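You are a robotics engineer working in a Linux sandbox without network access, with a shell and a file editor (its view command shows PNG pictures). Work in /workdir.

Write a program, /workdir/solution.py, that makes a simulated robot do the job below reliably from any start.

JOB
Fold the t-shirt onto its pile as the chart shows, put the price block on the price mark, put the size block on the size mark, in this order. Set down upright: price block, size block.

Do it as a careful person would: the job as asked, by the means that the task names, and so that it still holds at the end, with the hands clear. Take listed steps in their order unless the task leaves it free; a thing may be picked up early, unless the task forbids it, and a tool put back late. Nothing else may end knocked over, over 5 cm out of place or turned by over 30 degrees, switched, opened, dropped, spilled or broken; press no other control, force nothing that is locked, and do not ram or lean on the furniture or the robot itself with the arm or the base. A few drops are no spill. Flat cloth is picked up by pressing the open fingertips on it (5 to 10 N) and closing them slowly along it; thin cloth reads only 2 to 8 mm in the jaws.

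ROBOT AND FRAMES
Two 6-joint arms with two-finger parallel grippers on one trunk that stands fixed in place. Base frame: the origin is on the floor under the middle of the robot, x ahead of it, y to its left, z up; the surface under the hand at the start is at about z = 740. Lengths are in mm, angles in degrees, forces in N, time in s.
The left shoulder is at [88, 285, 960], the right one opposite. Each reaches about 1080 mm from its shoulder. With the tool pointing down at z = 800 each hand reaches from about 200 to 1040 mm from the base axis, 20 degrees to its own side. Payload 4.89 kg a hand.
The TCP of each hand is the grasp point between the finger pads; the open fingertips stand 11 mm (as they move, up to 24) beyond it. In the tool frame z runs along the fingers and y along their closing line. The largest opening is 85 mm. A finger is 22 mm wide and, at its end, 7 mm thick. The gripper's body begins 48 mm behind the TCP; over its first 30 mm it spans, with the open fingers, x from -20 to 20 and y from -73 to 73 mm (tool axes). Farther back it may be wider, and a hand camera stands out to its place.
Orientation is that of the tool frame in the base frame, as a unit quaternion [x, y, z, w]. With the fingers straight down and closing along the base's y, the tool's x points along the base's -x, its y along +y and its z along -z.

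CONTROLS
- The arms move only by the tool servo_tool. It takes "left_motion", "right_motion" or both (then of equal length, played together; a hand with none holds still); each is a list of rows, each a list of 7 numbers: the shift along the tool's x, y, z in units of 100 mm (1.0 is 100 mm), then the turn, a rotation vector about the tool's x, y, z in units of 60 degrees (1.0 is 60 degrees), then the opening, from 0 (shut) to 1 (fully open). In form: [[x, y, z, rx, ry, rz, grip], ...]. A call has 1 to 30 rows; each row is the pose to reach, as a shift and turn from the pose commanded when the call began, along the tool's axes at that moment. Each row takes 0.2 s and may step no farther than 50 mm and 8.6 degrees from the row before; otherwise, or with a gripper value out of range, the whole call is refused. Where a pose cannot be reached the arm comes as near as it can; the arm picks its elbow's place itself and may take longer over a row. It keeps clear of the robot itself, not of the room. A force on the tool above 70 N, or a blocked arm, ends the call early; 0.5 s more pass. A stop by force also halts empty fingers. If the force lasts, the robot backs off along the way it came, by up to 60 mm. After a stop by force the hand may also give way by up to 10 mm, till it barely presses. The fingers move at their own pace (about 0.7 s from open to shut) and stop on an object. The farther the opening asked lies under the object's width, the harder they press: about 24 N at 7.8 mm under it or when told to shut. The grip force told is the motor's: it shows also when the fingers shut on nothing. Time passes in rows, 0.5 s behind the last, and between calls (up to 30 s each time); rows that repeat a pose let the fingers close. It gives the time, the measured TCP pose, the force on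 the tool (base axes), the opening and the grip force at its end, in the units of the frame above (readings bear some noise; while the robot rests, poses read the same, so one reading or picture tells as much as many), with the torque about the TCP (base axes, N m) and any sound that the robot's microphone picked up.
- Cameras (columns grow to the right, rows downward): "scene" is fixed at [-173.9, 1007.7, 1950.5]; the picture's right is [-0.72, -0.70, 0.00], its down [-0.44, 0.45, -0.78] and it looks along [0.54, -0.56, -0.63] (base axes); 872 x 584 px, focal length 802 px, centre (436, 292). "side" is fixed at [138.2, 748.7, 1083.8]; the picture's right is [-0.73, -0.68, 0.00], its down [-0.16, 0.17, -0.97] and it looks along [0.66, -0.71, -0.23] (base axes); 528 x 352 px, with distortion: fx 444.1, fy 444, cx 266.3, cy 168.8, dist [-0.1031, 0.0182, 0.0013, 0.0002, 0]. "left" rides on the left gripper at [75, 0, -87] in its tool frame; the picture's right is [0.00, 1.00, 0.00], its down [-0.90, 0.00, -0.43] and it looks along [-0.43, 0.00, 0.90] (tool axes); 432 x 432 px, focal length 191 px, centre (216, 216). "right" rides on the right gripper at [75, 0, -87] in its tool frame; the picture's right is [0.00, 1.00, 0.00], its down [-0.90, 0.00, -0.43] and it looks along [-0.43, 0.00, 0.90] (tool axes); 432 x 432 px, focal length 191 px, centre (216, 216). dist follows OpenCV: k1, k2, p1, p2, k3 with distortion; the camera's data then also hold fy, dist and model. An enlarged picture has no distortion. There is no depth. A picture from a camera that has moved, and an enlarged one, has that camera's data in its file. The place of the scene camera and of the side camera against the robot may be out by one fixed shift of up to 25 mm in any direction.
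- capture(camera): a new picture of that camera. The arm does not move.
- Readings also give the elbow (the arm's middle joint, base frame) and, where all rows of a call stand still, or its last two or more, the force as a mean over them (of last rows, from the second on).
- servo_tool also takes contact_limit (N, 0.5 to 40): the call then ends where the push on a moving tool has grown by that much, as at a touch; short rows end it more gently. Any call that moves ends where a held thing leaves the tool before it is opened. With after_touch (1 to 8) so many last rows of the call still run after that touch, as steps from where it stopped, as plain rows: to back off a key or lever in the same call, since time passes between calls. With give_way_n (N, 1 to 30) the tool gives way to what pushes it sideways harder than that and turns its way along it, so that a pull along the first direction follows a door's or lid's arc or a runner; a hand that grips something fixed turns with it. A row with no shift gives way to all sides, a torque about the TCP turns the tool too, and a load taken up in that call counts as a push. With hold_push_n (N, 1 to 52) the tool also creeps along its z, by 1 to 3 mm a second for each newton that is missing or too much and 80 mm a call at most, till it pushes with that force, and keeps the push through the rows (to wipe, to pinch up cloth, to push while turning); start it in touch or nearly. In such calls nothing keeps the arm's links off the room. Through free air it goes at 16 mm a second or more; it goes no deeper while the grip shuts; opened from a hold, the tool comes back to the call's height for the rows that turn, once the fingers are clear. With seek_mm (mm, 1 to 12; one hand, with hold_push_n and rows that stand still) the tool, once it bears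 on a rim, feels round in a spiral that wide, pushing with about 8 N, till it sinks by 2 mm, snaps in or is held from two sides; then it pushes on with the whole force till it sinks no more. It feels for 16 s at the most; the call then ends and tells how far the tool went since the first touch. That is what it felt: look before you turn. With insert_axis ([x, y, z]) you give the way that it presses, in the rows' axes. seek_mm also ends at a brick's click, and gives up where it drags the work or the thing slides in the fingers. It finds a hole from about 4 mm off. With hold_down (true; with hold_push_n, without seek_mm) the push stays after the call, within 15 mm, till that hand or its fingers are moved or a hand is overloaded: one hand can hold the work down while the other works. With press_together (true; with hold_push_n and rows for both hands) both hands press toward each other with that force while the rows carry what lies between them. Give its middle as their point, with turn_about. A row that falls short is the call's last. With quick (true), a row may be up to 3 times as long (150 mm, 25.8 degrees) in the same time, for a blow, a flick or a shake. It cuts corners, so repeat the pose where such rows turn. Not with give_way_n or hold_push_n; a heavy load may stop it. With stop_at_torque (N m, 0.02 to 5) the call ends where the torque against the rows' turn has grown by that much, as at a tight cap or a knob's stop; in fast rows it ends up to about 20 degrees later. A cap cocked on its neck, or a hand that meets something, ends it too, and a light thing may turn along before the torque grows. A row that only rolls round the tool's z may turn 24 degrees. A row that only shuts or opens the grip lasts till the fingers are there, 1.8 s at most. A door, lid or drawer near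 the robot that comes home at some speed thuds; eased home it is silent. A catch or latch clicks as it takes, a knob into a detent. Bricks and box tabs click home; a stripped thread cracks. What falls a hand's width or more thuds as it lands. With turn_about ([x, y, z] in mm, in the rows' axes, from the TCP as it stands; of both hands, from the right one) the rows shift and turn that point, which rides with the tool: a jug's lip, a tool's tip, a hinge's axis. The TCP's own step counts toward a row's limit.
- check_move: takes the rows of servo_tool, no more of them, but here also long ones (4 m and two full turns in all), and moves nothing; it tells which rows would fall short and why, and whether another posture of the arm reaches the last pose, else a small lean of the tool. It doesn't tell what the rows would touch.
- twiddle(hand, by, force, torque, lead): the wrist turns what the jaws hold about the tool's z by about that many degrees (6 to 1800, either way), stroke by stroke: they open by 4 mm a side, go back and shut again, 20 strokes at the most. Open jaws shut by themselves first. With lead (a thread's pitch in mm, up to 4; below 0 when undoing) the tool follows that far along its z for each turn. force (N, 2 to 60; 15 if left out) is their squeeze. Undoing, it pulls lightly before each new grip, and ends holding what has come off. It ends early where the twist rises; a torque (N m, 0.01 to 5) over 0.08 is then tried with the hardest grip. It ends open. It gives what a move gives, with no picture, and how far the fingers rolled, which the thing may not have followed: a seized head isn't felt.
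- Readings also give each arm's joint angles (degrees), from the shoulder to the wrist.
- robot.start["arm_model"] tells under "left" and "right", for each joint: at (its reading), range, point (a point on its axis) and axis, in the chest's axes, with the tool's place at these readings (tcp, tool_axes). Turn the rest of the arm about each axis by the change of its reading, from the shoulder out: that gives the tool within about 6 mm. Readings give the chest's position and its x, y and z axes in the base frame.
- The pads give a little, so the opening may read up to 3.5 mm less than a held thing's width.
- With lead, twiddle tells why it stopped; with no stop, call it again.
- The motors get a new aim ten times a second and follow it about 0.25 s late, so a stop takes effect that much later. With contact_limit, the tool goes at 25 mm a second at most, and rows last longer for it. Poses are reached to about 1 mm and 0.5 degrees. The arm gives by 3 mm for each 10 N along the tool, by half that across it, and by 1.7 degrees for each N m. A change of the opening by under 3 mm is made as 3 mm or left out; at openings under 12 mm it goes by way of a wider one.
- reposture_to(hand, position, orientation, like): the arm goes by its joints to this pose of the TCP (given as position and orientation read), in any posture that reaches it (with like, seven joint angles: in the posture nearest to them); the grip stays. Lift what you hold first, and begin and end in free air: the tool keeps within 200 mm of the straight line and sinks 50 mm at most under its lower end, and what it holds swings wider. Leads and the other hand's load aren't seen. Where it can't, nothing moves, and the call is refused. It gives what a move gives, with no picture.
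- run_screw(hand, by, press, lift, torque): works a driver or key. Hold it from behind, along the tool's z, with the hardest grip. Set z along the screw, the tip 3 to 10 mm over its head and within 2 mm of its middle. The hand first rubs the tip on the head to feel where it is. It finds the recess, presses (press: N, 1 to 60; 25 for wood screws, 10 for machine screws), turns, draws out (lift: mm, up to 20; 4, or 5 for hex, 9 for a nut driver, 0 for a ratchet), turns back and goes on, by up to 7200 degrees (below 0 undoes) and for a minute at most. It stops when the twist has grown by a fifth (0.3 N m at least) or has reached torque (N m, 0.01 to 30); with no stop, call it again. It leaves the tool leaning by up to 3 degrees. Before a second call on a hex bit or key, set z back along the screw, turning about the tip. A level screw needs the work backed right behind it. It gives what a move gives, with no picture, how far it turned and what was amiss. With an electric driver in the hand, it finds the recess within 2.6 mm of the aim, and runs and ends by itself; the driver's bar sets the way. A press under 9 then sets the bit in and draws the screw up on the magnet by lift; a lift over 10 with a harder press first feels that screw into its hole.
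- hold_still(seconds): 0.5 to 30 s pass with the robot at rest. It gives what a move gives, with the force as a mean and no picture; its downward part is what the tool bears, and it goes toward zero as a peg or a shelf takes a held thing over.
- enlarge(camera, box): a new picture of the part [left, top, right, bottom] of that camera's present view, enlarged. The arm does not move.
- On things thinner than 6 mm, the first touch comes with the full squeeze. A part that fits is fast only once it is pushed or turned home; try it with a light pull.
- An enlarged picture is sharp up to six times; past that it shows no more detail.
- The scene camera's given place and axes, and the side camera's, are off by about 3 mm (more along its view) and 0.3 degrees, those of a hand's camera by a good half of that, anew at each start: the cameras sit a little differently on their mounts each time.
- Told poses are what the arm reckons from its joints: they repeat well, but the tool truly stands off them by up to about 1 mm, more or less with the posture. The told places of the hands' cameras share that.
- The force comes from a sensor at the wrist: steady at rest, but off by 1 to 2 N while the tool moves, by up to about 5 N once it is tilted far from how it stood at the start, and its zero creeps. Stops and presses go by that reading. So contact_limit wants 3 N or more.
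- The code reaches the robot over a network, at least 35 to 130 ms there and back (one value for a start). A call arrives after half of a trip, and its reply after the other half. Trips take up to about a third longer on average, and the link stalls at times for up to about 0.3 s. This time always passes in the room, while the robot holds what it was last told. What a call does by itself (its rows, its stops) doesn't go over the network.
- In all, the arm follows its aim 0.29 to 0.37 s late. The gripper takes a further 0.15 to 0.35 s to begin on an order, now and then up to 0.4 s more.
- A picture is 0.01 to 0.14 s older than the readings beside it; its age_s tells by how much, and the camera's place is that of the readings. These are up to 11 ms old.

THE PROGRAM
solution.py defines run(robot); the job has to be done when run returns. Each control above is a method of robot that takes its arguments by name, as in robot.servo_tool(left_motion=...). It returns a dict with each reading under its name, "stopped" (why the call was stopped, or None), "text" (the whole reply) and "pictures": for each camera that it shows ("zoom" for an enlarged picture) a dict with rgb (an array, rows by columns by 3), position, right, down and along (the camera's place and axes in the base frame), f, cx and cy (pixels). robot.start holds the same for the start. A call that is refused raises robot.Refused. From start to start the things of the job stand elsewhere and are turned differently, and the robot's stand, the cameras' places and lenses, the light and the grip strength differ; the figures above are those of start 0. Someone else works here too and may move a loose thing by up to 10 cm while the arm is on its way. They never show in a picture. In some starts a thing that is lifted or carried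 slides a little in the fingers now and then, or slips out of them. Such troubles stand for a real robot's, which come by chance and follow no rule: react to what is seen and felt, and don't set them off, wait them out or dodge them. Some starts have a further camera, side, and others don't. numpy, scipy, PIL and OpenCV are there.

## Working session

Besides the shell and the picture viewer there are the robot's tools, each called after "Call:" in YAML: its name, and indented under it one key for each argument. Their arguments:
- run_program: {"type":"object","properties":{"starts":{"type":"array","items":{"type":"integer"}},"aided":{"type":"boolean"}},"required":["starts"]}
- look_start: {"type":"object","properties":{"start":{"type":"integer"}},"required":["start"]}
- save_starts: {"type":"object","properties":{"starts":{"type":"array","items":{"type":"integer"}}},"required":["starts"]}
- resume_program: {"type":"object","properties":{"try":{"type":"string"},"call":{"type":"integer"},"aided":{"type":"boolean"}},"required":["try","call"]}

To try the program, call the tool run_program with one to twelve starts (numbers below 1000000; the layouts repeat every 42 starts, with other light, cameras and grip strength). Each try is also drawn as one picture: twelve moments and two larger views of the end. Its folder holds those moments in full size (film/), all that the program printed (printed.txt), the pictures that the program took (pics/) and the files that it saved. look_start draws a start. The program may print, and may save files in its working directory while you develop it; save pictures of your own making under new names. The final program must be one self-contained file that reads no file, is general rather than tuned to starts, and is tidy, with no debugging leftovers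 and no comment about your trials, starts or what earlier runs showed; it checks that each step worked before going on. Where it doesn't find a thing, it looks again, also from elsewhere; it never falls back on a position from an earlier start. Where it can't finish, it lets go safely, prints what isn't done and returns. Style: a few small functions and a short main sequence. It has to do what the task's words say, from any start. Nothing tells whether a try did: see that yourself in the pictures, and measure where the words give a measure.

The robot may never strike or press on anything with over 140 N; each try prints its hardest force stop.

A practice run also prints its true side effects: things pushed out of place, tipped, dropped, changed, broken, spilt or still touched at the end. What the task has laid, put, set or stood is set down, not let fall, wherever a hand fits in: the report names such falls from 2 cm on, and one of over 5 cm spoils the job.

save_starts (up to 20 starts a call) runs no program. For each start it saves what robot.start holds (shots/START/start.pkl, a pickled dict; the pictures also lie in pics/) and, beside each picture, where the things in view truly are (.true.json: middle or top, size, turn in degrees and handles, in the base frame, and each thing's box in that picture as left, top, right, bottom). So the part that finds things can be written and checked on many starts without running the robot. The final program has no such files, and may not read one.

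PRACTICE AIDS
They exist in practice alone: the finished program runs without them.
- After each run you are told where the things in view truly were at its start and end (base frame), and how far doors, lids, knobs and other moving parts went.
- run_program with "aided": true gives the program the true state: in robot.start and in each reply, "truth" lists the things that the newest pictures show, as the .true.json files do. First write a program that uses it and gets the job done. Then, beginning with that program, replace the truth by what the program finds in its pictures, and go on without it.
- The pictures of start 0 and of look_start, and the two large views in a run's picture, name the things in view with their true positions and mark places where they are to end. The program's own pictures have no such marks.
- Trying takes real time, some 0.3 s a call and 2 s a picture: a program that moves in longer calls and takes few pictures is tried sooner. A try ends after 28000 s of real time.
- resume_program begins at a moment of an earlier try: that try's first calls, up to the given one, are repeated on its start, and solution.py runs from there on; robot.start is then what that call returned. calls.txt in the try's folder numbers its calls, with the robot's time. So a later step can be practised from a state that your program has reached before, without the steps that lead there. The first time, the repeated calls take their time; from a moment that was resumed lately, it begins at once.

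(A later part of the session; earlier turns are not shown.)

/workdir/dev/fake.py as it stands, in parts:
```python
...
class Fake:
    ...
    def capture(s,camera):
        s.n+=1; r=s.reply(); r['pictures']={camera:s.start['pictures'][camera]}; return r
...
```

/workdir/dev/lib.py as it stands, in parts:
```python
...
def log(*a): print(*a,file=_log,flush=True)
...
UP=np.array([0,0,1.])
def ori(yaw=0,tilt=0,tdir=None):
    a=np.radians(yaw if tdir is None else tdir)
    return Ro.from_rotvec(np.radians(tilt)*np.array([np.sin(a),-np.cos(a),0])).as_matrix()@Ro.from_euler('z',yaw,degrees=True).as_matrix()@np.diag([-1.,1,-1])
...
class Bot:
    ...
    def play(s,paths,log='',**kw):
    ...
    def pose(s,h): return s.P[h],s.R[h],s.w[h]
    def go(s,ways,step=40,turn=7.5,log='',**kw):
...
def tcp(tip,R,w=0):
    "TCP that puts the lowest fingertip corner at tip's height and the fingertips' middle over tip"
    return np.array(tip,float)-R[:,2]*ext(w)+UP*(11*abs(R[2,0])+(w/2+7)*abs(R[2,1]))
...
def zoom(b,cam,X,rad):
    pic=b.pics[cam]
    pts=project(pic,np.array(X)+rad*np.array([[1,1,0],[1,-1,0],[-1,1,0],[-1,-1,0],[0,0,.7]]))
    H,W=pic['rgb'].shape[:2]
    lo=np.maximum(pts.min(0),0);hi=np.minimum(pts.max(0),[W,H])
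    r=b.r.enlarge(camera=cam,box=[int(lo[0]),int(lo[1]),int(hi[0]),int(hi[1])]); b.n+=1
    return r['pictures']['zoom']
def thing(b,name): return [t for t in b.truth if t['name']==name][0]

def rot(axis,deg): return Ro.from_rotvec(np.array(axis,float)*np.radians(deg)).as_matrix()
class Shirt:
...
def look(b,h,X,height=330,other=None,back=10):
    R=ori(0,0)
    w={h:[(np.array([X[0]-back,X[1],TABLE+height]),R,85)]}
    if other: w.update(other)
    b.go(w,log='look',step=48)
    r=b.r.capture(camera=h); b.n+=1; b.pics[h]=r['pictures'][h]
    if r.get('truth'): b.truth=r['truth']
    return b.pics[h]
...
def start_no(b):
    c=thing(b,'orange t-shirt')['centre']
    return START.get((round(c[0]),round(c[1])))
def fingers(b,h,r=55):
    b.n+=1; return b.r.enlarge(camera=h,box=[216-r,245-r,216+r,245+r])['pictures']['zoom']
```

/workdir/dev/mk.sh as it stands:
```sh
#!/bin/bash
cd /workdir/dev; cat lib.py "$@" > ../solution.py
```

View /workdir/dev/sheet.png

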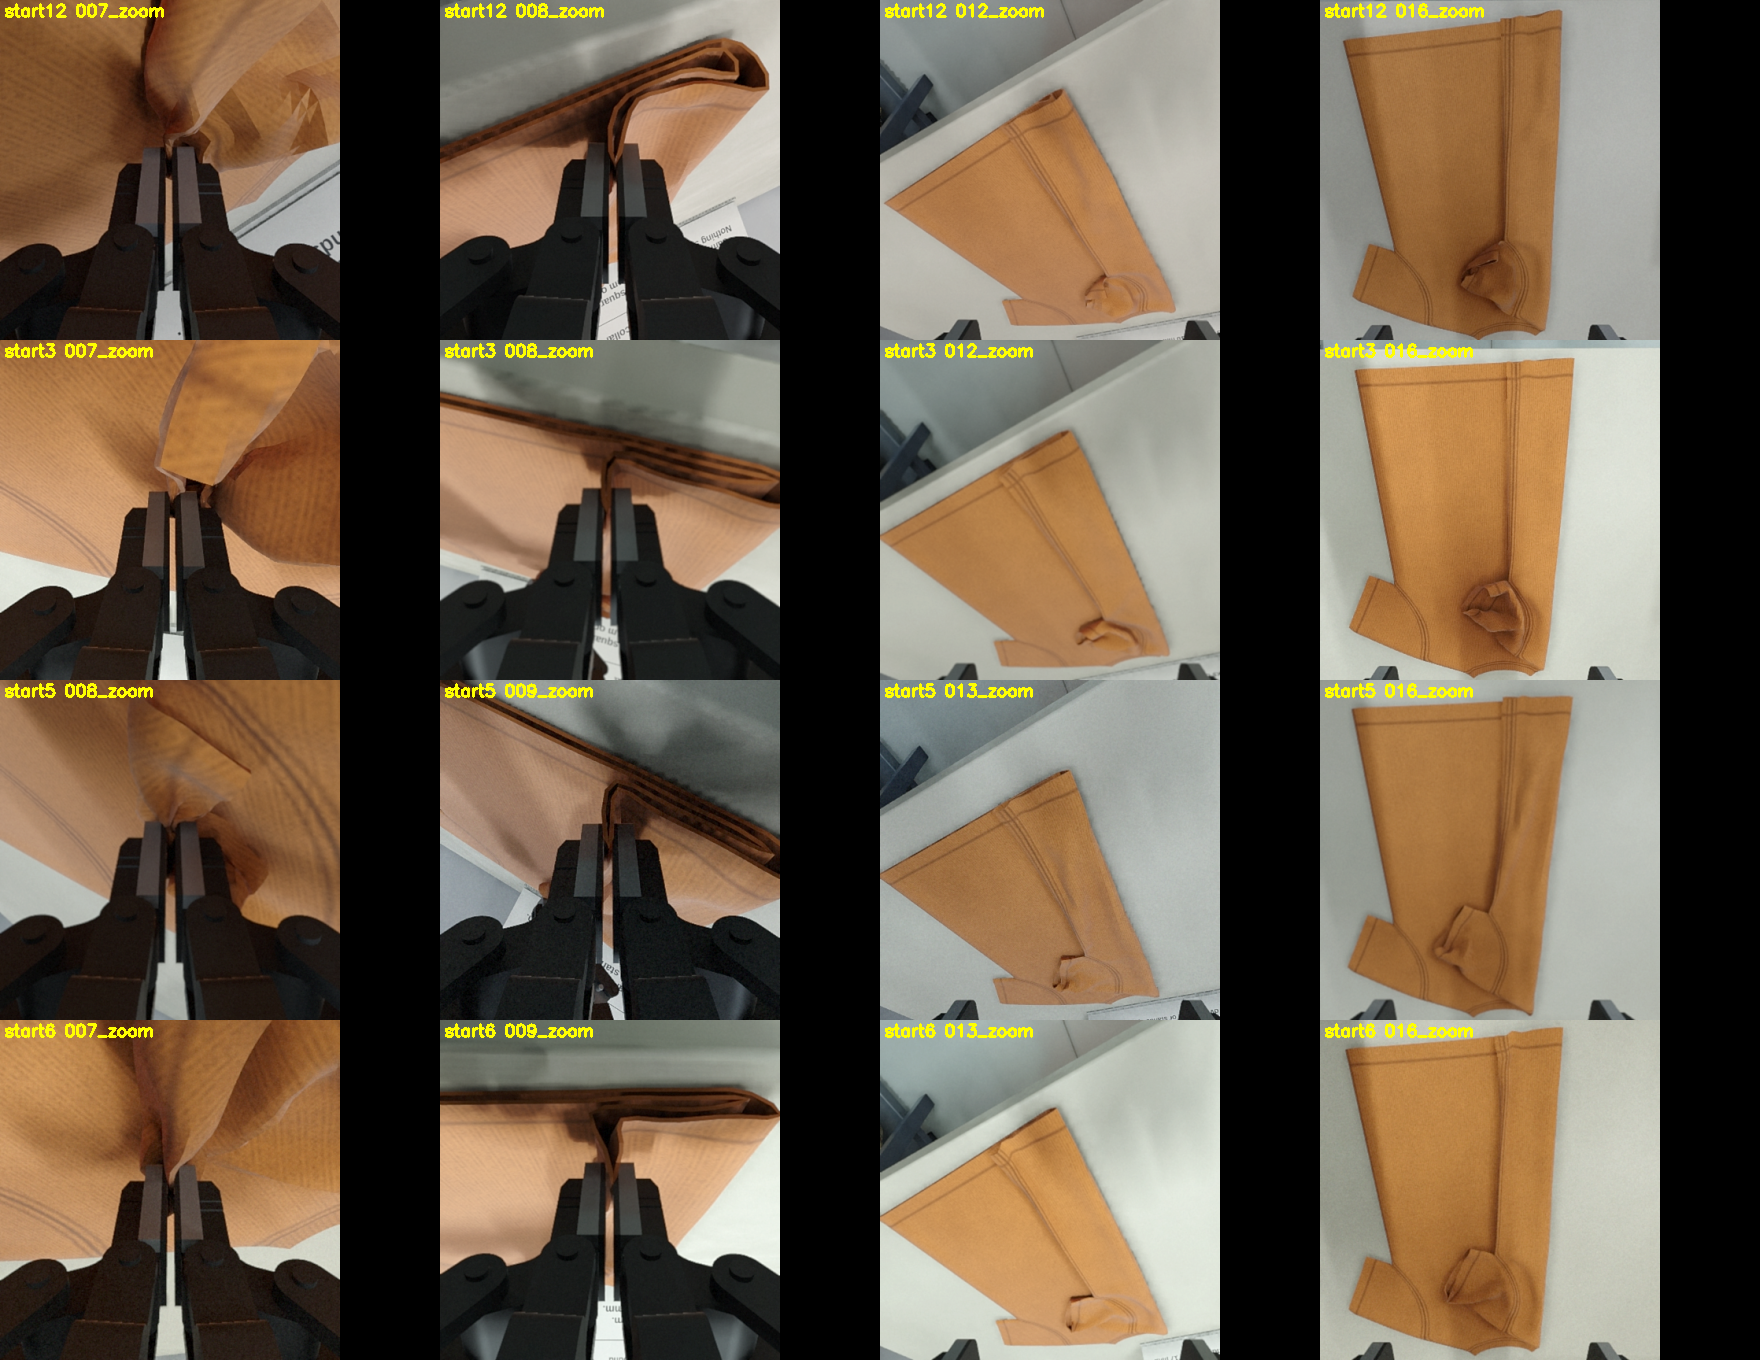

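```bash
cd /workdir/dev; cat >> lib.py <<'E'
def pinch(b,g,w,force=8):
    "g: hand -> (point, R, shift while closing)"
    b.go({h:[(tcp(X+UP*70,R,w),R,w),(tcp(X+UP*4,R,w),R,w)] for h,(X,R,d) in g.items()},log='over',step=48)
    b.play({h:[b.pose(h)]*4 for h in g},hold_push_n=force,log='press')
    b.play({h:[(b.P[h]+g[h][2]*k,b.R[h],x) for k,x in ((.15,w*.75),(.4,w*.5),(.7,0),(1,0),(1,0),(1,0))] for h in g},hold_push_n=force,log='pinch')
    b.play({h:[(b.P[h]+UP*9,b.R[h],0)] for h in g},log='lift')
def slide(b,g,force=4,w=0,z=6):
    "g: hand -> (from, to, R)"
    b.go({h:[(tcp(X+UP*70,R,w),R,w),(tcp(X+UP*z,R,w),R,w)] for h,(X,Y,R) in g.items()},log='over',step=48)
    b.play({h:[b.pose(h)]*4 for h in g},hold_push_n=force,log='press')
    b.go({h:[(b.P[h]+Y-X,None,None)] for h,(X,Y,R) in g.items()},step=12,hold_push_n=force,log='slide')
    b.go({h:[(b.P[h]+UP*60,None,None)] for h in g},log='up')
def truth(b):
    r=b.r.capture(camera='scene'); b.n+=1
    if any(t['name']=='orange t-shirt' for t in r['truth']): b.truth=r['truth']
    else: b.truth=b.r.capture(camera='right')['truth']; b.n+=1
    t=thing(b,'orange t-shirt'); log('truth',t['centre'],t['top_z'],t['own_corners'],t['neck']); return t
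def frame(x,y,yaw=0):
    u=np.array([np.cos(np.radians(yaw)),np.sin(np.radians(yaw)),0]); h=np.array([x,y,742.])
    return Shirt({'own_corners':[h,h],'neck':h+u})
E
cat > e7.py <<'E'
def run(robot):
    t0=time.time()
    b=Bot(robot); b.pics=dict(robot.start['pictures']); n=start_no(b)
    S=Shirt(thing(b,'orange t-shirt')); T=frame(580,-340)
    slide(b,{'left':(S(70,110),T(70,110),ori(-30,25)),'right':(S(300,-60),T(300,-60),ori(0,5))})
    S=Shirt(truth(b))
    F=92; w=34
    # point on the edge, yaw of closing line, depth, tilt
    p0,yaw,dep,tilt={3:((352,243),-58.5,24,0),12:((341,261),-13,28,5),6:((348,250),-35,26,0),5:((362,227),-58.5,24,0)}[n]
    hc,comb,roll=12,10,0
    nn=np.array([-np.sin(np.radians(yaw)),np.cos(np.radians(yaw))])
    G={'right':(np.array(p0)-dep*nn,yaw,tilt),'left':(np.array([36,167-24]),0,30)}
    g={}
    for h,(p,yaw,tilt) in G.items():
        R=ori(S.yaw+yaw,tilt); m=R[:,1].copy(); R=rot(np.cross(m,UP),-3)@R
        g[h]=(S(*p)+m*w/2,R,-m*w/2)
    pinch(b,g,w)
    fingers(b,'right',80)
    paths={}; ends={}
    for h,(p,yaw,tilt) in G.items():
        r=p[1]-F; paths[h]=[]
        for t in np.linspace(0,1,17)[1:]:
            Rt=ori(S.yaw+yaw*(1-2*t),tilt); Rt=rot(np.cross(Rt[:,1],UP),roll*t)@Rt
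            X=S(p[0],F+r*np.cos(t*np.pi),6+(hc-6)*t+.8*r*np.sin(t*np.pi))
            paths[h].append((tcp(X,Rt),Rt,0))
        ends[h]=X,Rt,-ori(S.yaw-yaw)[:,1]
    b.play(paths,log='arc')
    fingers(b,'right',120)
    paths={}
    for h,(X,Rt,d) in ends.items():
        paths[h]=[(tcp(X+d*k,Rt,24),Rt,24) for k in [0,4,10,12]+list(range(20,comb+13,8))]+[(tcp(X+d*(comb+20)+UP*k,Rt,24),Rt,24) for k in (15,60)]
    b.play(paths,log='comb')
    look(b,'right',S(220,0),other={'left':[((550,200,950),ori(0),85)]})
    zoom(b,'right',S(200,0),200); zoom(b,'right',S(340,0),100)
    t=thing(b,'orange t-shirt'); log('wall',round(time.time()-t0), t['top_z'],[p[2] for p in t['own_corners']])
E
./mk.sh e7.py; python3 fake.py 3 12 6 5
```

```text
start 3 time 21 calls 17
call 6: short {'right': 361, 'right w3': 'low', 'right grip': 'low', 'right cam': 'low', 'right w2': 'low'} clear (11, 'w2', 'elbow', 6) q [ 38.  50.  90. 165. 106.  37.] [16. 99.  2. 65. 90. 74.]
call 7: short {'right': 323, 'right w2': 'low', 'right w3': 'low', 'right grip': 'low', 'right cam': 'low'} clear (20, 'w2', 'elbow', 0) q [ 38.  50.  90. 165. 106.  36.] [16. 99.  2. 65. 90. 74.]
call 8: short {'right': 313, 'right w2': 'low', 'right w3': 'low', 'right grip': 'low', 'right cam': 'low'} clear (-3, 'w2', 'elbow', 3) q [ 39.  51.  87. 163. 107.  38.] [16. 97.  2. 71. 91. 73.]
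call 9: short {'right': 256, 'right w3': 'low', 'right grip': 'low', 'right cam': 'low'} clear (0, 'w2', 'elbow', 0) q [ 39.  50.  87. 163. 107.  38.] [16. 96.  2. 70. 91. 73.]
call 11: short {'right': 195, 'right w3': 'low', 'right grip': 'low', 'right cam': 'low'} clear (-40, 'w3', 'elbow', 6) q [ 46.  59.  67. 147. 111.  43.] [ -1.  68.  37. 105.  90. -61.]
call 13: short {} clear (-56, 'w3', 'elbow', 6) q [ 47.  57.  59. 138. 112.  44.] [ -2.  73.  18.  91.  90. -62.]
call 14: short {} clear (-6, 'w3', 'elbow', 0) q [ 10.  10. 108. 118.  90.  10.] [ 2. 39. 48. 87. 90.  2.]
start 12 time 22 calls 17
call 6: short {'right': 199, 'right w3': 'low', 'right grip': 'low', 'right cam': 'low'} clear (-23, 'w2', 'elbow', 10) q [ 40.  51.  87. 162. 108.  40.] [18. 94.  2. 83. 95. 27.]
call 7: short {'right': 171, 'right w3': 'low', 'right grip': 'low', 'right cam': 'low'} clear (-22, 'w2', 'elbow', 0) q [ 40.  51.  87. 162. 108.  40.] [18. 94.  2. 83. 95. 27.]
call 8: short {'right': 164, 'right w3': 'low', 'right grip': 'low', 'right cam': 'low'} clear (-35, 'w2', 'elbow', 3) q [ 41.  52.  84. 160. 109.  41.] [18. 92.  2. 86. 95. 26.]
call 9: short {'right': 121, 'right w3': 'low', 'right grip': 'low'} clear (-35, 'w2', 'elbow', 0) q [ 41.  51.  84. 160. 109.  41.] [18. 91.  2. 85. 95. 26.]
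call 11: short {'right': 67} clear (-43, 'w2', 'elbow', 0) q [ 47.  61.  61. 143. 113.  47.] [ -2.  66.  42. 113.  88. -19.]
call 13: short {} clear (-2, 'w3', 'elbow', 6) q [ 48.  60.  53. 133. 113.  48.] [ -4.  64.  37. 106.  88. -21.]
call 14: short {} clear (22, 'w3', 'elbow', 0) q [ 10.  10. 108. 118.  90.  10.] [ 1. 39. 47. 86. 90.  1.]
start 6 time 22 calls 17
call 6: short {'right': 307, 'right w3': 'low', 'right grip': 'low', 'right cam': 'low'} clear (-9, 'w3', 'elbow', 5) q [ 40.  51.  86. 162. 108.  39.] [16. 97.  2. 69. 92. 49.]
call 7: short {'right': 275, 'right w3': 'low', 'right grip': 'low', 'right cam': 'low'} clear (-5, 'w2', 'elbow', 0) q [ 40.  52.  86. 162. 108.  39.] [16. 97.  2. 70. 92. 49.]
call 8: short {'right': 266, 'right w3': 'low', 'right grip': 'low', 'right cam': 'low'} clear (-24, 'w2', 'elbow', 3) q [ 41.  53.  83. 160. 108.  40.] [15. 95.  2. 74. 92. 48.]
call 9: short {'right': 217, 'right w3': 'low', 'right grip': 'low', 'right cam': 'low'} clear (-22, 'w2', 'elbow', 0) q [ 41.  52.  83. 159. 108.  40.] [15. 95.  2. 73. 92. 48.]
call 11: short {'right': 164, 'right w3': 'low', 'right grip': 'low'} clear (-51, 'w3', 'elbow', 6) q [ 47.  62.  60. 143. 112.  45.] [ -2.  69.  34. 104.  90. -40.]
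call 13: short {} clear (-56, 'w3', 'elbow', 6) q [ 48.  61.  52. 133. 113.  47.] [ -4.  71.  21.  93.  90. -41.]
call 14: short {} clear (-16, 'w3', 'elbow', 0) q [ 10.  10. 108. 118.  90.  10.] [ 0. 39. 48. 87. 90.  0.]
start 5 time 22 calls 17
call 6: short {'right': 431, 'right w3': 'low', 'right grip': 'low', 'right cam': 'low', 'right w2': 'low'} clear (16, 'w3', 'elbow', 4) q [ 39.  52.  84. 161. 107.  37.] [ 14. 101.   2.  59.  90.  71.]
call 7: short {'right': 377, 'right w2': 'low', 'right w3': 'low', 'right grip': 'low', 'right cam': 'low'} clear (26, 'w2', 'elbow', 0) q [ 39.  53.  83. 162. 107.  37.] [ 14. 101.   2.  60.  90.  71.]
call 8: short {'right': 367, 'right w2': 'low', 'right w3': 'low', 'right grip': 'low', 'right cam': 'low'} clear (4, 'w2', 'elbow', 3) q [ 40.  54.  80. 160. 107.  38.] [14. 99.  2. 66. 91. 71.]
call 9: short {'right': 311, 'right w2': 'low', 'right w3': 'low', 'right grip': 'low', 'right cam': 'low'} clear (7, 'w2', 'elbow', 0) q [ 40.  53.  81. 159. 107.  38.] [14. 98.  2. 65. 91. 71.]
call 11: short {'right': 254, 'right w3': 'low', 'right grip': 'low', 'right cam': 'low'} clear (-51, 'w3', 'elbow', 11) q [ 46.  63.  58. 142. 112.  43.] [ -2.  77.  19.  96.  90. -62.]
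call 13: short {'right': 143, 'right grip': 'low'} clear (-62, 'w2', 'elbow', 4) q [ 47.  62.  50. 133. 112.  45.] [ -3.  88.   2.  76.  90. -63.]
call 14: short {'right': 77} clear (-21, 'w3', 'elbow', 0) q [ 10.  10. 108. 118.  90.  10.] [ 0. 42. 43. 85. 90.  0.]
```

```bash
cd /workdir; ls; ls dev runs; cat dev/lib.py; echo ------; cat dev/e7.py
```

```text
dev
pics
runs
shots
solution.py
start0
dev:
col.py
e1.py
e2.py
e3.py
e4.py
e5.py
e6.py
e7.py
fake.py
kin.py
lib.py
log.txt
mk.sh
ov0.png
ov18.png
ov9.png
overview.py
rect.py
sheet.png
sheet.py
t.png

runs:
002_start0
004_start3
005_start12
005_start3
006_start3
007_start12
007_start3
008_start12
008_start3
008_start5
008_start6
009_start12
009_start3
010_start12
010_start3
010_start5
010_start6
import time
_log=open('log.txt','w')
def log(*a): print(*a,file=_log,flush=True)
_say=log
import numpy as np, cv2
from scipy.spatial.transform import Rotation as Ro
TABLE=740.
UP=np.array([0,0,1.])
def ori(yaw=0,tilt=0,tdir=None):
    a=np.radians(yaw if tdir is None else tdir)
    return Ro.from_rotvec(np.radians(tilt)*np.array([np.sin(a),-np.cos(a),0])).as_matrix()@Ro.from_euler('z',yaw,degrees=True).as_matrix()@np.diag([-1.,1,-1])
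def ext(w): return 11+57*(np.sqrt(1-(w/114-.103)**2)-.766)
class Bot:
    def __init__(s,robot):
        s.r=robot; s.last=robot.start; s.P={};s.R={};s.w={}; s.truth=robot.start.get('truth'); s.n=0
        for h in('left','right'):
            s.sync(h); s.w[h]=min(85.,s.last[h+'_grip_width'])
            if s.last[h+'_finger_force']>1: s.w[h]=0.
    def sync(s,h):
        s.P[h]=np.array(s.last[h+'_position'],float); s.R[h]=Ro.from_quat(s.last[h+'_orientation']).as_matrix()
    def rows(s,h,path):
        return [[*(s.R[h].T@(P-s.P[h])/100),*(Ro.from_matrix(s.R[h].T@R).as_rotvec(degrees=True)/60),float(np.clip(w/85,0,1))] for P,R,w in path]
    def play(s,paths,log='',**kw):
        n=max(len(p) for p in paths.values())
        paths={h:list(p)+[p[-1]]*(n-len(p)) for h,p in paths.items()}
        fine={h:[] for h in paths}; cur={h:s.pose(h) for h in paths}
        for k in range(n):
            m=max(s.count(cur[h],paths[h][k],49,8.4) for h in paths) if not kw.get('quick') else 1
            for h in paths: fine[h]+=s.line(cur[h],paths[h][k],n=m); cur[h]=paths[h][k]
        paths=fine; n=len(fine[h])
        for i in range(0,n,30):
            t=time.time()
            r=s.last=s.r.servo_tool(**{h+'_motion':[[float(v) for v in row] for row in s.rows(h,p[i:i+30])] for h,p in paths.items()},**kw)
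            s.n+=1
            if r.get('truth'): s.truth=r['truth']
            for h,p in paths.items():
                s.P[h],s.R[h],s.w[h]=p[i:i+30][-1]
                err=np.array(r[h+'_position'])-s.P[h]
                _say(f"[{s.n}] {log} t={r['clock']:.1f} {h[0]} {r[h+'_position']} err {err.round(1)} F {r[h+'_contact_force']} w {r[h+'_grip_width']} f {r[h+'_finger_force']} {r['stopped'] or ''} real {time.time()-t:.1f}")
                if r['stopped'] or kw.get('hold_push_n') or (np.linalg.norm(err)>1.5 and np.linalg.norm(r[h+'_contact_force'])<4): s.sync(h)
            if r['stopped']: break
        return r
    def line(s,a,b,step=40,turn=7.5,n=None):
        rv=Ro.from_matrix(b[1]@a[1].T).as_rotvec()
        n=n or s.count(a,b,step,turn)
        return [(a[0]+(b[0]-a[0])*t,Ro.from_rotvec(rv*t).as_matrix()@a[1],a[2]+(b[2]-a[2])*t) for t in np.arange(1,n+1)/n]
    def count(s,a,b,step,turn):
        return int(max(1,np.ceil(np.linalg.norm(b[0]-a[0])/step),np.ceil(np.degrees(Ro.from_matrix(b[1]@a[1].T).magnitude())/turn)))
    def pose(s,h): return s.P[h],s.R[h],s.w[h]
    def go(s,ways,step=40,turn=7.5,log='',**kw):
        "ways: hand -> list of (P,R,w), None keeps"
        cur={h:s.pose(h) for h in ways}; paths={h:[] for h in ways}
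        for k in range(max(len(w) for w in ways.values())):
            nxt={h:tuple(c if v is None else (np.array(v,float) if i<2 else v) for i,(c,v) in enumerate(zip(cur[h],w[min(k,len(w)-1)]))) for h,w in ways.items()}
            n=max(s.count(cur[h],nxt[h],step,turn) for h in ways)
            for h in ways: paths[h]+=s.line(cur[h],nxt[h],n=n)
            cur=nxt
        return s.play(paths,log=log,**kw)
    def tip(s,h): return np.array(s.last[h+'_position'])+s.R[h][:,2]*ext(s.last[h+'_grip_width'])
def tcp(tip,R,w=0):
    "TCP that puts the lowest fingertip corner at tip's height and the fingertips' middle over tip"
    return np.array(tip,float)-R[:,2]*ext(w)+UP*(11*abs(R[2,0])+(w/2+7)*abs(R[2,1]))
def project(pic,X):
    d=np.asarray(X,float)-pic['position']
    z=d@np.array(pic['along'])
    return np.stack([pic['cx']+pic['f']*(d@np.array(pic['right']))/z,pic['cy']+pic['f']*(d@np.array(pic['down']))/z],-1)
def zoom(b,cam,X,rad):
    pic=b.pics[cam]
    pts=project(pic,np.array(X)+rad*np.array([[1,1,0],[1,-1,0],[-1,1,0],[-1,-1,0],[0,0,.7]]))
    H,W=pic['rgb'].shape[:2]
    lo=np.maximum(pts.min(0),0);hi=np.minimum(pts.max(0),[W,H])
    r=b.r.enlarge(camera=cam,box=[int(lo[0]),int(lo[1]),int(hi[0]),int(hi[1])]); b.n+=1
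    return r['pictures']['zoom']
def thing(b,name): return [t for t in b.truth if t['name']==name][0]

def rot(axis,deg): return Ro.from_rotvec(np.array(axis,float)*np.radians(deg)).as_matrix()
class Shirt:
    def __init__(s,t):
        c=np.array(t['own_corners']); s.hem=(c[0]+c[1])/2; u=np.array(t['neck'])-s.hem; u[2]=0
        s.u=u/np.linalg.norm(u); s.v=np.cross(UP,s.u); s.yaw=np.degrees(np.arctan2(u[1],u[0]))
    def __call__(s,a,t,z=0): return np.array([*(s.hem+a*s.u+t*s.v)[:2],TABLE+z])
def look(b,h,X,height=330,other=None,back=10):
    R=ori(0,0)
    w={h:[(np.array([X[0]-back,X[1],TABLE+height]),R,85)]}
    if other: w.update(other)
    b.go(w,log='look',step=48)
    r=b.r.capture(camera=h); b.n+=1; b.pics[h]=r['pictures'][h]
    if r.get('truth'): b.truth=r['truth']
    return b.pics[h]
def peek(b,h,X,yaw,rad=150,dist=260,tilt=25,other=None):
    "oblique close look"
    R=ori(yaw,tilt); ax=R@np.array([-.43,0,.9]); ax=rot(R[:,1],8)@ax
    w={h:[(np.array(X)-dist*ax-R@np.array([75,0,-87.]),R,85)]}
    if other: w.update(other)
    b.go(w,log='peek',step=48)
    pic={'position':b.P[h]+R@np.array([75,0,-87.]),'right':R[:,1],'down':R@np.array([-.9,0,-.43]),'along':R@np.array([-.43,0,.9]),'f':191,'cx':216,'cy':216,'rgb':np.zeros((432,432))}
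    b.pics[h]=pic
    return zoom(b,h,X,rad)
START={(866, -223): 0, (849, -193): 1, (867, -300): 2, (835, -262): 3, (897, -301): 4, (856, -284): 5, (840, -281): 6, (850, -287): 7, (850, -299): 8, (848, -278): 9, (841, -305): 10, (892, -188): 11, (840, -269): 12, (846, -416): 13, (819, -201): 14, (889, -279): 15, (899, -292): 16, (850, -286): 17, (849, -340): 18, (900, -289): 19, (844, -319): 20, (867, -327): 21, (850, -316): 22, (845, -290): 23, (846, -288): 24, (837, -364): 25}
def start_no(b):
    c=thing(b,'orange t-shirt')['centre']
    return START.get((round(c[0]),round(c[1])))
def fingers(b,h,r=55):
    b.n+=1; return b.r.enlarge(camera=h,box=[216-r,245-r,216+r,245+r])['pictures']['zoom']
def pinch(b,g,w,force=8):
    "g: hand -> (point, R, shift while closing)"
    b.go({h:[(tcp(X+UP*70,R,w),R,w),(tcp(X+UP*4,R,w),R,w)] for h,(X,R,d) in g.items()},log='over',step=48)
    b.play({h:[b.pose(h)]*4 for h in g},hold_push_n=force,log='press')
    b.play({h:[(b.P[h]+g[h][2]*k,b.R[h],x) for k,x in ((.15,w*.75),(.4,w*.5),(.7,0),(1,0),(1,0),(1,0))] for h in g},hold_push_n=force,log='pinch')
    b.play({h:[(b.P[h]+UP*9,b.R[h],0)] for h in g},log='lift')
def slide(b,g,force=4,w=0,z=6):
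    "g: hand -> (from, to, R)"
    b.go({h:[(tcp(X+UP*70,R,w),R,w),(tcp(X+UP*z,R,w),R,w)] for h,(X,Y,R) in g.items()},log='over',step=48)
    b.play({h:[b.pose(h)]*4 for h in g},hold_push_n=force,log='press')
    b.go({h:[(b.P[h]+Y-X,None,None)] for h,(X,Y,R) in g.items()},step=12,hold_push_n=force,log='slide')
    b.go({h:[(b.P[h]+UP*60,None,None)] for h in g},log='up')
def truth(b):
    r=b.r.capture(camera='scene'); b.n+=1
    if any(t['name']=='orange t-shirt' for t in r['truth']): b.truth=r['truth']
    else: b.truth=b.r.capture(camera='right')['truth']; b.n+=1
    t=thing(b,'orange t-shirt'); log('truth',t['centre'],t['top_z'],t['own_corners'],t['neck']); return t
def frame(x,y,yaw=0):
    u=np.array([np.cos(np.radians(yaw)),np.sin(np.radians(yaw)),0]); h=np.array([x,y,742.])
    return Shirt({'own_corners':[h,h],'neck':h+u})
------
def run(robot):
    t0=time.time()
    b=Bot(robot); b.pics=dict(robot.start['pictures']); n=start_no(b)
    S=Shirt(thing(b,'orange t-shirt')); T=frame(580,-340)
    slide(b,{'left':(S(70,110),T(70,110),ori(-30,25)),'right':(S(300,-60),T(300,-60),ori(0,5))})
    S=Shirt(truth(b))
    F=92; w=34
    # point on the edge, yaw of closing line, depth, tilt
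    p0,yaw,dep,tilt={3:((352,243),-58.5,24,0),12:((341,261),-13,28,5),6:((348,250),-35,26,0),5:((362,227),-58.5,24,0)}[n]
    hc,comb,roll=12,10,0
    nn=np.array([-np.sin(np.radians(yaw)),np.cos(np.radians(yaw))])
    G={'right':(np.array(p0)-dep*nn,yaw,tilt),'left':(np.array([36,167-24]),0,30)}
    g={}
    for h,(p,yaw,tilt) in G.items():
        R=ori(S.yaw+yaw,tilt); m=R[:,1].copy(); R=rot(np.cross(m,UP),-3)@R
        g[h]=(S(*p)+m*w/2,R,-m*w/2)
    pinch(b,g,w)
    fingers(b,'right',80)
    paths={}; ends={}
    for h,(p,yaw,tilt) in G.items():
        r=p[1]-F; paths[h]=[]
        for t in np.linspace(0,1,17)[1:]:
            Rt=ori(S.yaw+yaw*(1-2*t),tilt); Rt=rot(np.cross(Rt[:,1],UP),roll*t)@Rt
            X=S(p[0],F+r*np.cos(t*np.pi),6+(hc-6)*t+.8*r*np.sin(t*np.pi))
            paths[h].append((tcp(X,Rt),Rt,0))
        ends[h]=X,Rt,-ori(S.yaw-yaw)[:,1]
    b.play(paths,log='arc')
    fingers(b,'right',120)
    paths={}
    for h,(X,Rt,d) in ends.items():
        paths[h]=[(tcp(X+d*k,Rt,24),Rt,24) for k in [0,4,10,12]+list(range(20,comb+13,8))]+[(tcp(X+d*(comb+20)+UP*k,Rt,24),Rt,24) for k in (15,60)]
    b.play(paths,log='comb')
    look(b,'right',S(220,0),other={'left':[((550,200,950),ori(0),85)]})
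    zoom(b,'right',S(200,0),200); zoom(b,'right',S(340,0),100)
    t=thing(b,'orange t-shirt'); log('wall',round(time.time()-t0), t['top_z'],[p[2] for p in t['own_corners']])
```

```bash
cd /workdir; cat dev/fake.py; cat dev/kin.py; cat dev/col.py; cat dev/sheet.py; cat dev/rect.py; cat dev/mk.sh
```

```text
"kinematic stand-in for the robot: checks reach, row limits and arm clearance"
import sys,json,runpy,io,contextlib
from col import *
class Refused(Exception): pass
def ext(w): return 11+57*(np.sqrt(1-(w/114-.103)**2)-.766)
class Fake:
    Refused=Refused
    def __init__(s,n):
        s.start=pickle.load(open(f'/workdir/shots/{n}/start.pkl','rb')); T={}
        for c in s.start['pictures']:
            for t in json.load(open(f'/workdir/shots/{n}/pics/000_{c}.true.json'))['things']: T[(t['name'],tuple(t.get('centre',t.get('top'))))]=t
        s.truth=s.start['truth']=list(T.values()); s.t=0; s.n=0; s.notes=[]
        s.P={h:np.array(s.start[h+'_position']) for h in('left','right')}; s.R={h:Ro.from_quat(s.start[h+'_orientation']).as_matrix() for h in s.P}
        s.w={h:85. for h in s.P}; s.q={h:np.array(s.start[h+'_joint angles'])[J] for h in s.P}; s.F={h:[0,0,0] for h in s.P}
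    def reply(s,stopped=None):
        r={'clock':s.t,'stopped':stopped,'text':'','pictures':{},'truth':s.truth}
        for h in s.P: r.update({h+'_position':list(map(float,s.P[h].round(1))),h+'_orientation':list(Ro.from_matrix(s.R[h]).as_quat()),h+'_grip_width':max(s.w[h],3.),h+'_finger_force':0,h+'_contact_force':s.F[h],h+'_mean force':s.F[h],h+'_joint angles':list(np.insert(s.q[h],2,0))})
        return r
    def low(s,h): return s.P[h][2]+s.R[h][2,2]*ext(s.w[h])-11*abs(s.R[h][2,0])-(s.w[h]/2+7)*abs(s.R[h][2,1])
    def servo_tool(s,left_motion=None,right_motion=None,**kw):
        s.n+=1; M={h:m for h,m in(('left',left_motion),('right',right_motion)) if m is not None}
        P0={h:s.P[h].copy() for h in M};R0={h:s.R[h].copy() for h in M}; n=len(list(M.values())[0]); assert n<=30
        worst=(999,); short={}; stop=None; k=3 if kw.get('quick') else 1
        for h,m in M.items():
            pr=np.zeros(7)
            for i,r in enumerate(np.array(m)):
                if np.linalg.norm(r[:3]-pr[:3])>.5*k or np.degrees((Ro.from_rotvec(r[3:6]*60,degrees=True)*Ro.from_rotvec(pr[3:6]*60,degrees=True).inv()).magnitude())>(8.6*k if np.abs(r[3:5]-pr[3:5]).max()>1e-3 else 24): raise Refused(f'call {s.n} {h} row {i} too long')
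                pr=r
        for i in range(n):
            for h,m in M.items():
                r=np.array(m[i]); s.P[h]=P0[h]+R0[h]@r[:3]*100; s.R[h]=R0[h]@Ro.from_rotvec(r[3:6]*60,degrees=True).as_matrix(); s.w[h]=r[6]*85
                s.F[h]=[0,0,0]
                if kw.get('hold_push_n') or (kw.get('contact_limit') and s.low(h)<742):
                    s.P[h]+=s.R[h][:,2]*(s.low(h)-742)/max(.3,-s.R[h][2,2]); s.F[h]=[0,0,7]
                    if kw.get('contact_limit'): stop='the force on the tool changed'
                s.q[h],e=ik(h,s.P[h],s.R[h],s.q[h],it=25)
                if e>2: short[h]=max(short.get(h,0),round(e))
                for nm,(a,b,rad) in caps(h,s.q[h],s.w[h]).items():
                    if nm!='fing' and any(p[2]-rad<745 and p[0]>600-rad for p in(a,b)): short[h+' '+nm]='low'
            worst=min(worst,clear(s.q['left'],s.q['right'],s.w['left'],s.w['right'])+(i,)); s.t+=.2
            if stop: break
        s.t+=.5
        if short or worst[0]<25: s.notes.append(f'call {s.n}: short {short} clear {worst} q {s.q["left"].round()} {s.q["right"].round()}')
        return s.reply(stop)
    def capture(s,camera):
        s.n+=1; r=s.reply(); r['pictures']={camera:s.start['pictures'][camera]}; return r
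    def enlarge(s,camera,box):
        s.n+=1; r=s.reply(); r['pictures']={'zoom':s.start['pictures'][camera]}; return r
    def hold_still(s,seconds): s.n+=1; s.t+=seconds; return s.reply()
if __name__=='__main__':
    g=runpy.run_path('/workdir/solution.py')
    for n in [a for a in sys.argv[1:] if a!='-v']:
        f=Fake(int(n)); o=io.StringIO()
        try:
            with contextlib.redirect_stdout(o): g['run'](f)
        finally:
            if '-v' in sys.argv: print(o.getvalue())
            print('start',n,'time',round(f.t),'calls',f.n); print('\n'.join(f.notes))
import pickle, numpy as np
from scipy.spatial.transform import Rotation as Ro
d=pickle.load(open('/workdir/shots/0/start.pkl','rb'))
AM=d['arm_model']
J=[0,1,3,4,5,6]
def fk(side,q,full=False):
    m=AM[side]; R=np.eye(3); t=np.zeros(3); pts=[];axs=[]
    for j,a in zip(J,q):
        p=np.array(m['point'][j]); ax=np.array(m['axis'][j]); ax=ax/np.linalg.norm(ax)
        pts.append(R@p+t+[0,0,960]); axs.append(R@ax)
        r=Ro.from_rotvec(ax*np.radians(a-m['at'][j])).as_matrix()
        t=R@(p-r@p)+t; R=R@r
    P=R@np.array(m['tcp'])+t+[0,0,960]; Rt=R@np.array(m['tool_axes']).T
    return (P,Rt,np.array(pts),np.array(axs)) if full else (P,Rt)
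def ik(side,P,R,q=None,it=60):
    m=AM[side]
    q=np.array([m['at'][j] for j in J]) if q is None else np.array(q,float)
    lo=np.array([m['range'][j][0] for j in J]);hi=np.array([m['range'][j][1] for j in J])
    for _ in range(it):
        p,r,pts,axs=fk(side,q,True)
        e=np.r_[P-p,200*Ro.from_matrix(R@r.T).as_rotvec()]
        if np.linalg.norm(e)<0.3: break
        Jm=np.vstack([np.cross(axs,p-pts).T,200*axs.T])
        dq=np.degrees(np.linalg.solve(Jm.T@Jm+100*np.eye(6),Jm.T@e))
        dq*=min(1,15/np.abs(dq).max())
        q=np.clip(q+dq,lo,hi)
    return q,np.linalg.norm(e)
def ori(yaw=0,tilt=0,tdir=0):
    R0=np.diag([-1.,1,-1])
    a=np.radians(tdir)
    return Ro.from_rotvec(np.radians(tilt)*np.array([np.sin(a),-np.cos(a),0])).as_matrix()@Ro.from_euler('z',yaw,degrees=True).as_matrix()@R0
if __name__=='__main__':
    for side,by in(('left',420),('right',-420)):
        for tilt in (0,15,30,45,60,75,90):
            out=[]
            for y in (200,100,0,-100,-200,-300,-400,-500,-600):
                lo,hi=300,1300
                for _ in range(9):
                    x=(lo+hi)/2
                    td=np.degrees(np.arctan2(y-by,x-60))
                    q,e=ik(side,np.array([x,y,755.]),ori(td,tilt,td))
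                    if e<1: lo=x
                    else: hi=x
                out.append(int(lo))
            print(side,tilt,out)
from kin import *
def caps(side,q,w=20):
    P,R,p,a=fk(side,q,True)
    sg=1 if side=='left' else -1
    inn=np.cross(p[4]-p[3],a[4]); 
    w1=p[3]; w2=p[4]; lat=(w2-w1); lat=lat/np.linalg.norm(lat)
    z=R[:,2]; w3=P-242*z; ax5=(w3-w2)/np.linalg.norm(w3-w2)
    el=p[2]; base=np.array([60,420.*sg,960])
    sh=base+lat*138; el2=el+lat*131
    C={'upper':(sh,el2,55),'elbow':(el-lat*20,el2+lat*10,58),'fore':(el,w1,42),'w1':(w1-lat*20,w2,42),'w2':(w2-ax5*20,w3,42),'w3':(w3-z*20,P-z*90,42),
       'grip':(P-z*65+R[:,1]*(25+w/4),P-z*65-R[:,1]*(25+w/4),22),'fing':(P-z*50,P+z*12,12+w/2),'cam':(P-z*120+R[:,0]*30,P-z*95+R[:,0]*80,22)}
    return C
def segd(p1,q1,p2,q2):
    t=np.linspace(0,1,25)[:,None]; X=p1+(q1-p1)*t; d=q2-p2
    s=np.clip((X-p2)@d/(d@d),0,1)[:,None]
    return np.linalg.norm(X-p2-s*d,axis=1).min()
def clear(ql,qr,wl=20,wr=20):
    A=caps('left',ql,wl);B=caps('right',qr,wr)
    return min((round(segd(a[0],a[1],b[0],b[1])-a[2]-b[2]),ka,kb) for ka,a in A.items() for kb,b in B.items())
def pair(Pl,Rl,Pr,Rr):
    ql,el=ik('left',np.array(Pl,float),Rl);qr,er=ik('right',np.array(Pr,float),Rr)
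    return round(el),round(er),clear(ql,qr),ql.round(),qr.round()
if __name__=='__main__':
    print(pair([599.9,-35.8,896.8],ori(1),[849.3,-69.3,887.5],ori(1,22,1)))
    print(pair([609.9,-75,861],ori(-65,15,-90),[858.5,-63.9,868.7],ori(1,22,1)))
import sys,glob,cv2,numpy as np,os
d=sys.argv[1]; pat=sys.argv[2] if len(sys.argv)>2 else 'zoom'
fs=[f for dd in sorted(glob.glob(d)) for f in sorted(glob.glob(f'{dd}/pics/*.png')) if not os.path.basename(f).startswith('000') and (pat=='all' or pat in os.path.basename(f))]
if len(sys.argv)>3: fs=eval('fs'+sys.argv[3])
W,H=(530,400)
cols=3 if len(fs)>4 else 2
if len(fs)>9: cols=4; W,H=440,340
if len(fs)>16: cols=6; W,H=300,300
ims=[]
for f in fs:
    im=cv2.imread(f); k=min(W/im.shape[1],H/im.shape[0]); im=cv2.resize(im,None,fx=k,fy=k,interpolation=cv2.INTER_AREA)
    im=(255*(im/255.)**0.8).astype(np.uint8)
    c=np.zeros((H,W,3),np.uint8); c[:im.shape[0],:im.shape[1]]=im[:H,:W]
    cv2.putText(c,f.split('/')[-3][4:]+' '+os.path.basename(f)[:-4],(4,16),0,.55,(0,255,255),2); ims.append(c)
while len(ims)%cols: ims.append(ims[0]*0)
cv2.imwrite('/workdir/dev/sheet.png',np.vstack([np.hstack(ims[i:i+cols]) for i in range(0,len(ims),cols)]))
import json,cv2,numpy as np,sys
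def load(f):
    p=json.load(open(f.replace('.png','.json'))); p['rgb']=cv2.imread(f)[:,:,::-1]; return p
def project(pic,X):
    d=np.asarray(X,float)-pic['position']
    z=d@np.array(pic['along']); x=d@np.array(pic['right'])/z; y=d@np.array(pic['down'])/z
    if pic.get('dist'):
        k1,k2,p1,p2,k3=pic['dist']; r=x*x+y*y; k=1+k1*r+k2*r*r+k3*r**3
        x,y=x*k+2*p1*x*y+p2*(r+2*x*x),y*k+p1*(r+2*y*y)+2*p2*x*y
    return np.stack([pic['cx']+pic['f']*x,pic['cy']+pic.get('fy',pic['f'])*y],-1)
def rect(pic,o,u,ar,sr,z,k=1.5,grid=50):
    u=np.array([u[0],u[1],0.]);u/=np.linalg.norm(u); v=np.array([-u[1],u[0],0])
    A,S=np.meshgrid(np.arange(ar[1],ar[0],-1/k),np.arange(sr[1],sr[0],-1/k),indexing='ij')
    X=np.array([o[0],o[1],z])+A[...,None]*u+S[...,None]*v
    m=(project(pic,X)-.5).astype(np.float32)
    im=cv2.remap(np.ascontiguousarray(pic['rgb']),m[...,0],m[...,1],cv2.INTER_LINEAR)[:,:,::-1]
    im=(255*(im/255.)**.8).astype(np.uint8).copy()
    if grid:
        ov=im.copy()
        for a in range(-2000,2000,grid):
            cv2.line(ov,(0,int((ar[1]-a)*k)),(5000,int((ar[1]-a)*k)),(255,255,0),1); cv2.line(ov,(int((sr[1]-a)*k),0),(int((sr[1]-a)*k),5000),(255,255,0),1)
        im=cv2.addWeighted(im,.7,ov,.3,0)
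        for a in range(-2000,2000,grid):
            cv2.putText(im,str(a),(2,int((ar[1]-a)*k)-2),0,.4,(255,0,0)); cv2.putText(im,str(a),(int((sr[1]-a)*k)+2,12),0,.4,(255,0,0))
    return im
if __name__=='__main__':
    s=4
    t=json.load(open(f'shots/{s}/pics/000_scene.true.json'))['things'][0]; c=np.array(t['own_corners']); hem=(c[0]+c[1])/2
    cv2.imwrite('dev/t.png',rect(load(f'shots/{s}/pics/000_scene.png'),hem,np.array(t['neck'])-hem,(-60,520),(-300,600),742,k=1.6))
#!/bin/bash
cd /workdir/dev; cat lib.py "$@" > ../solution.py
```

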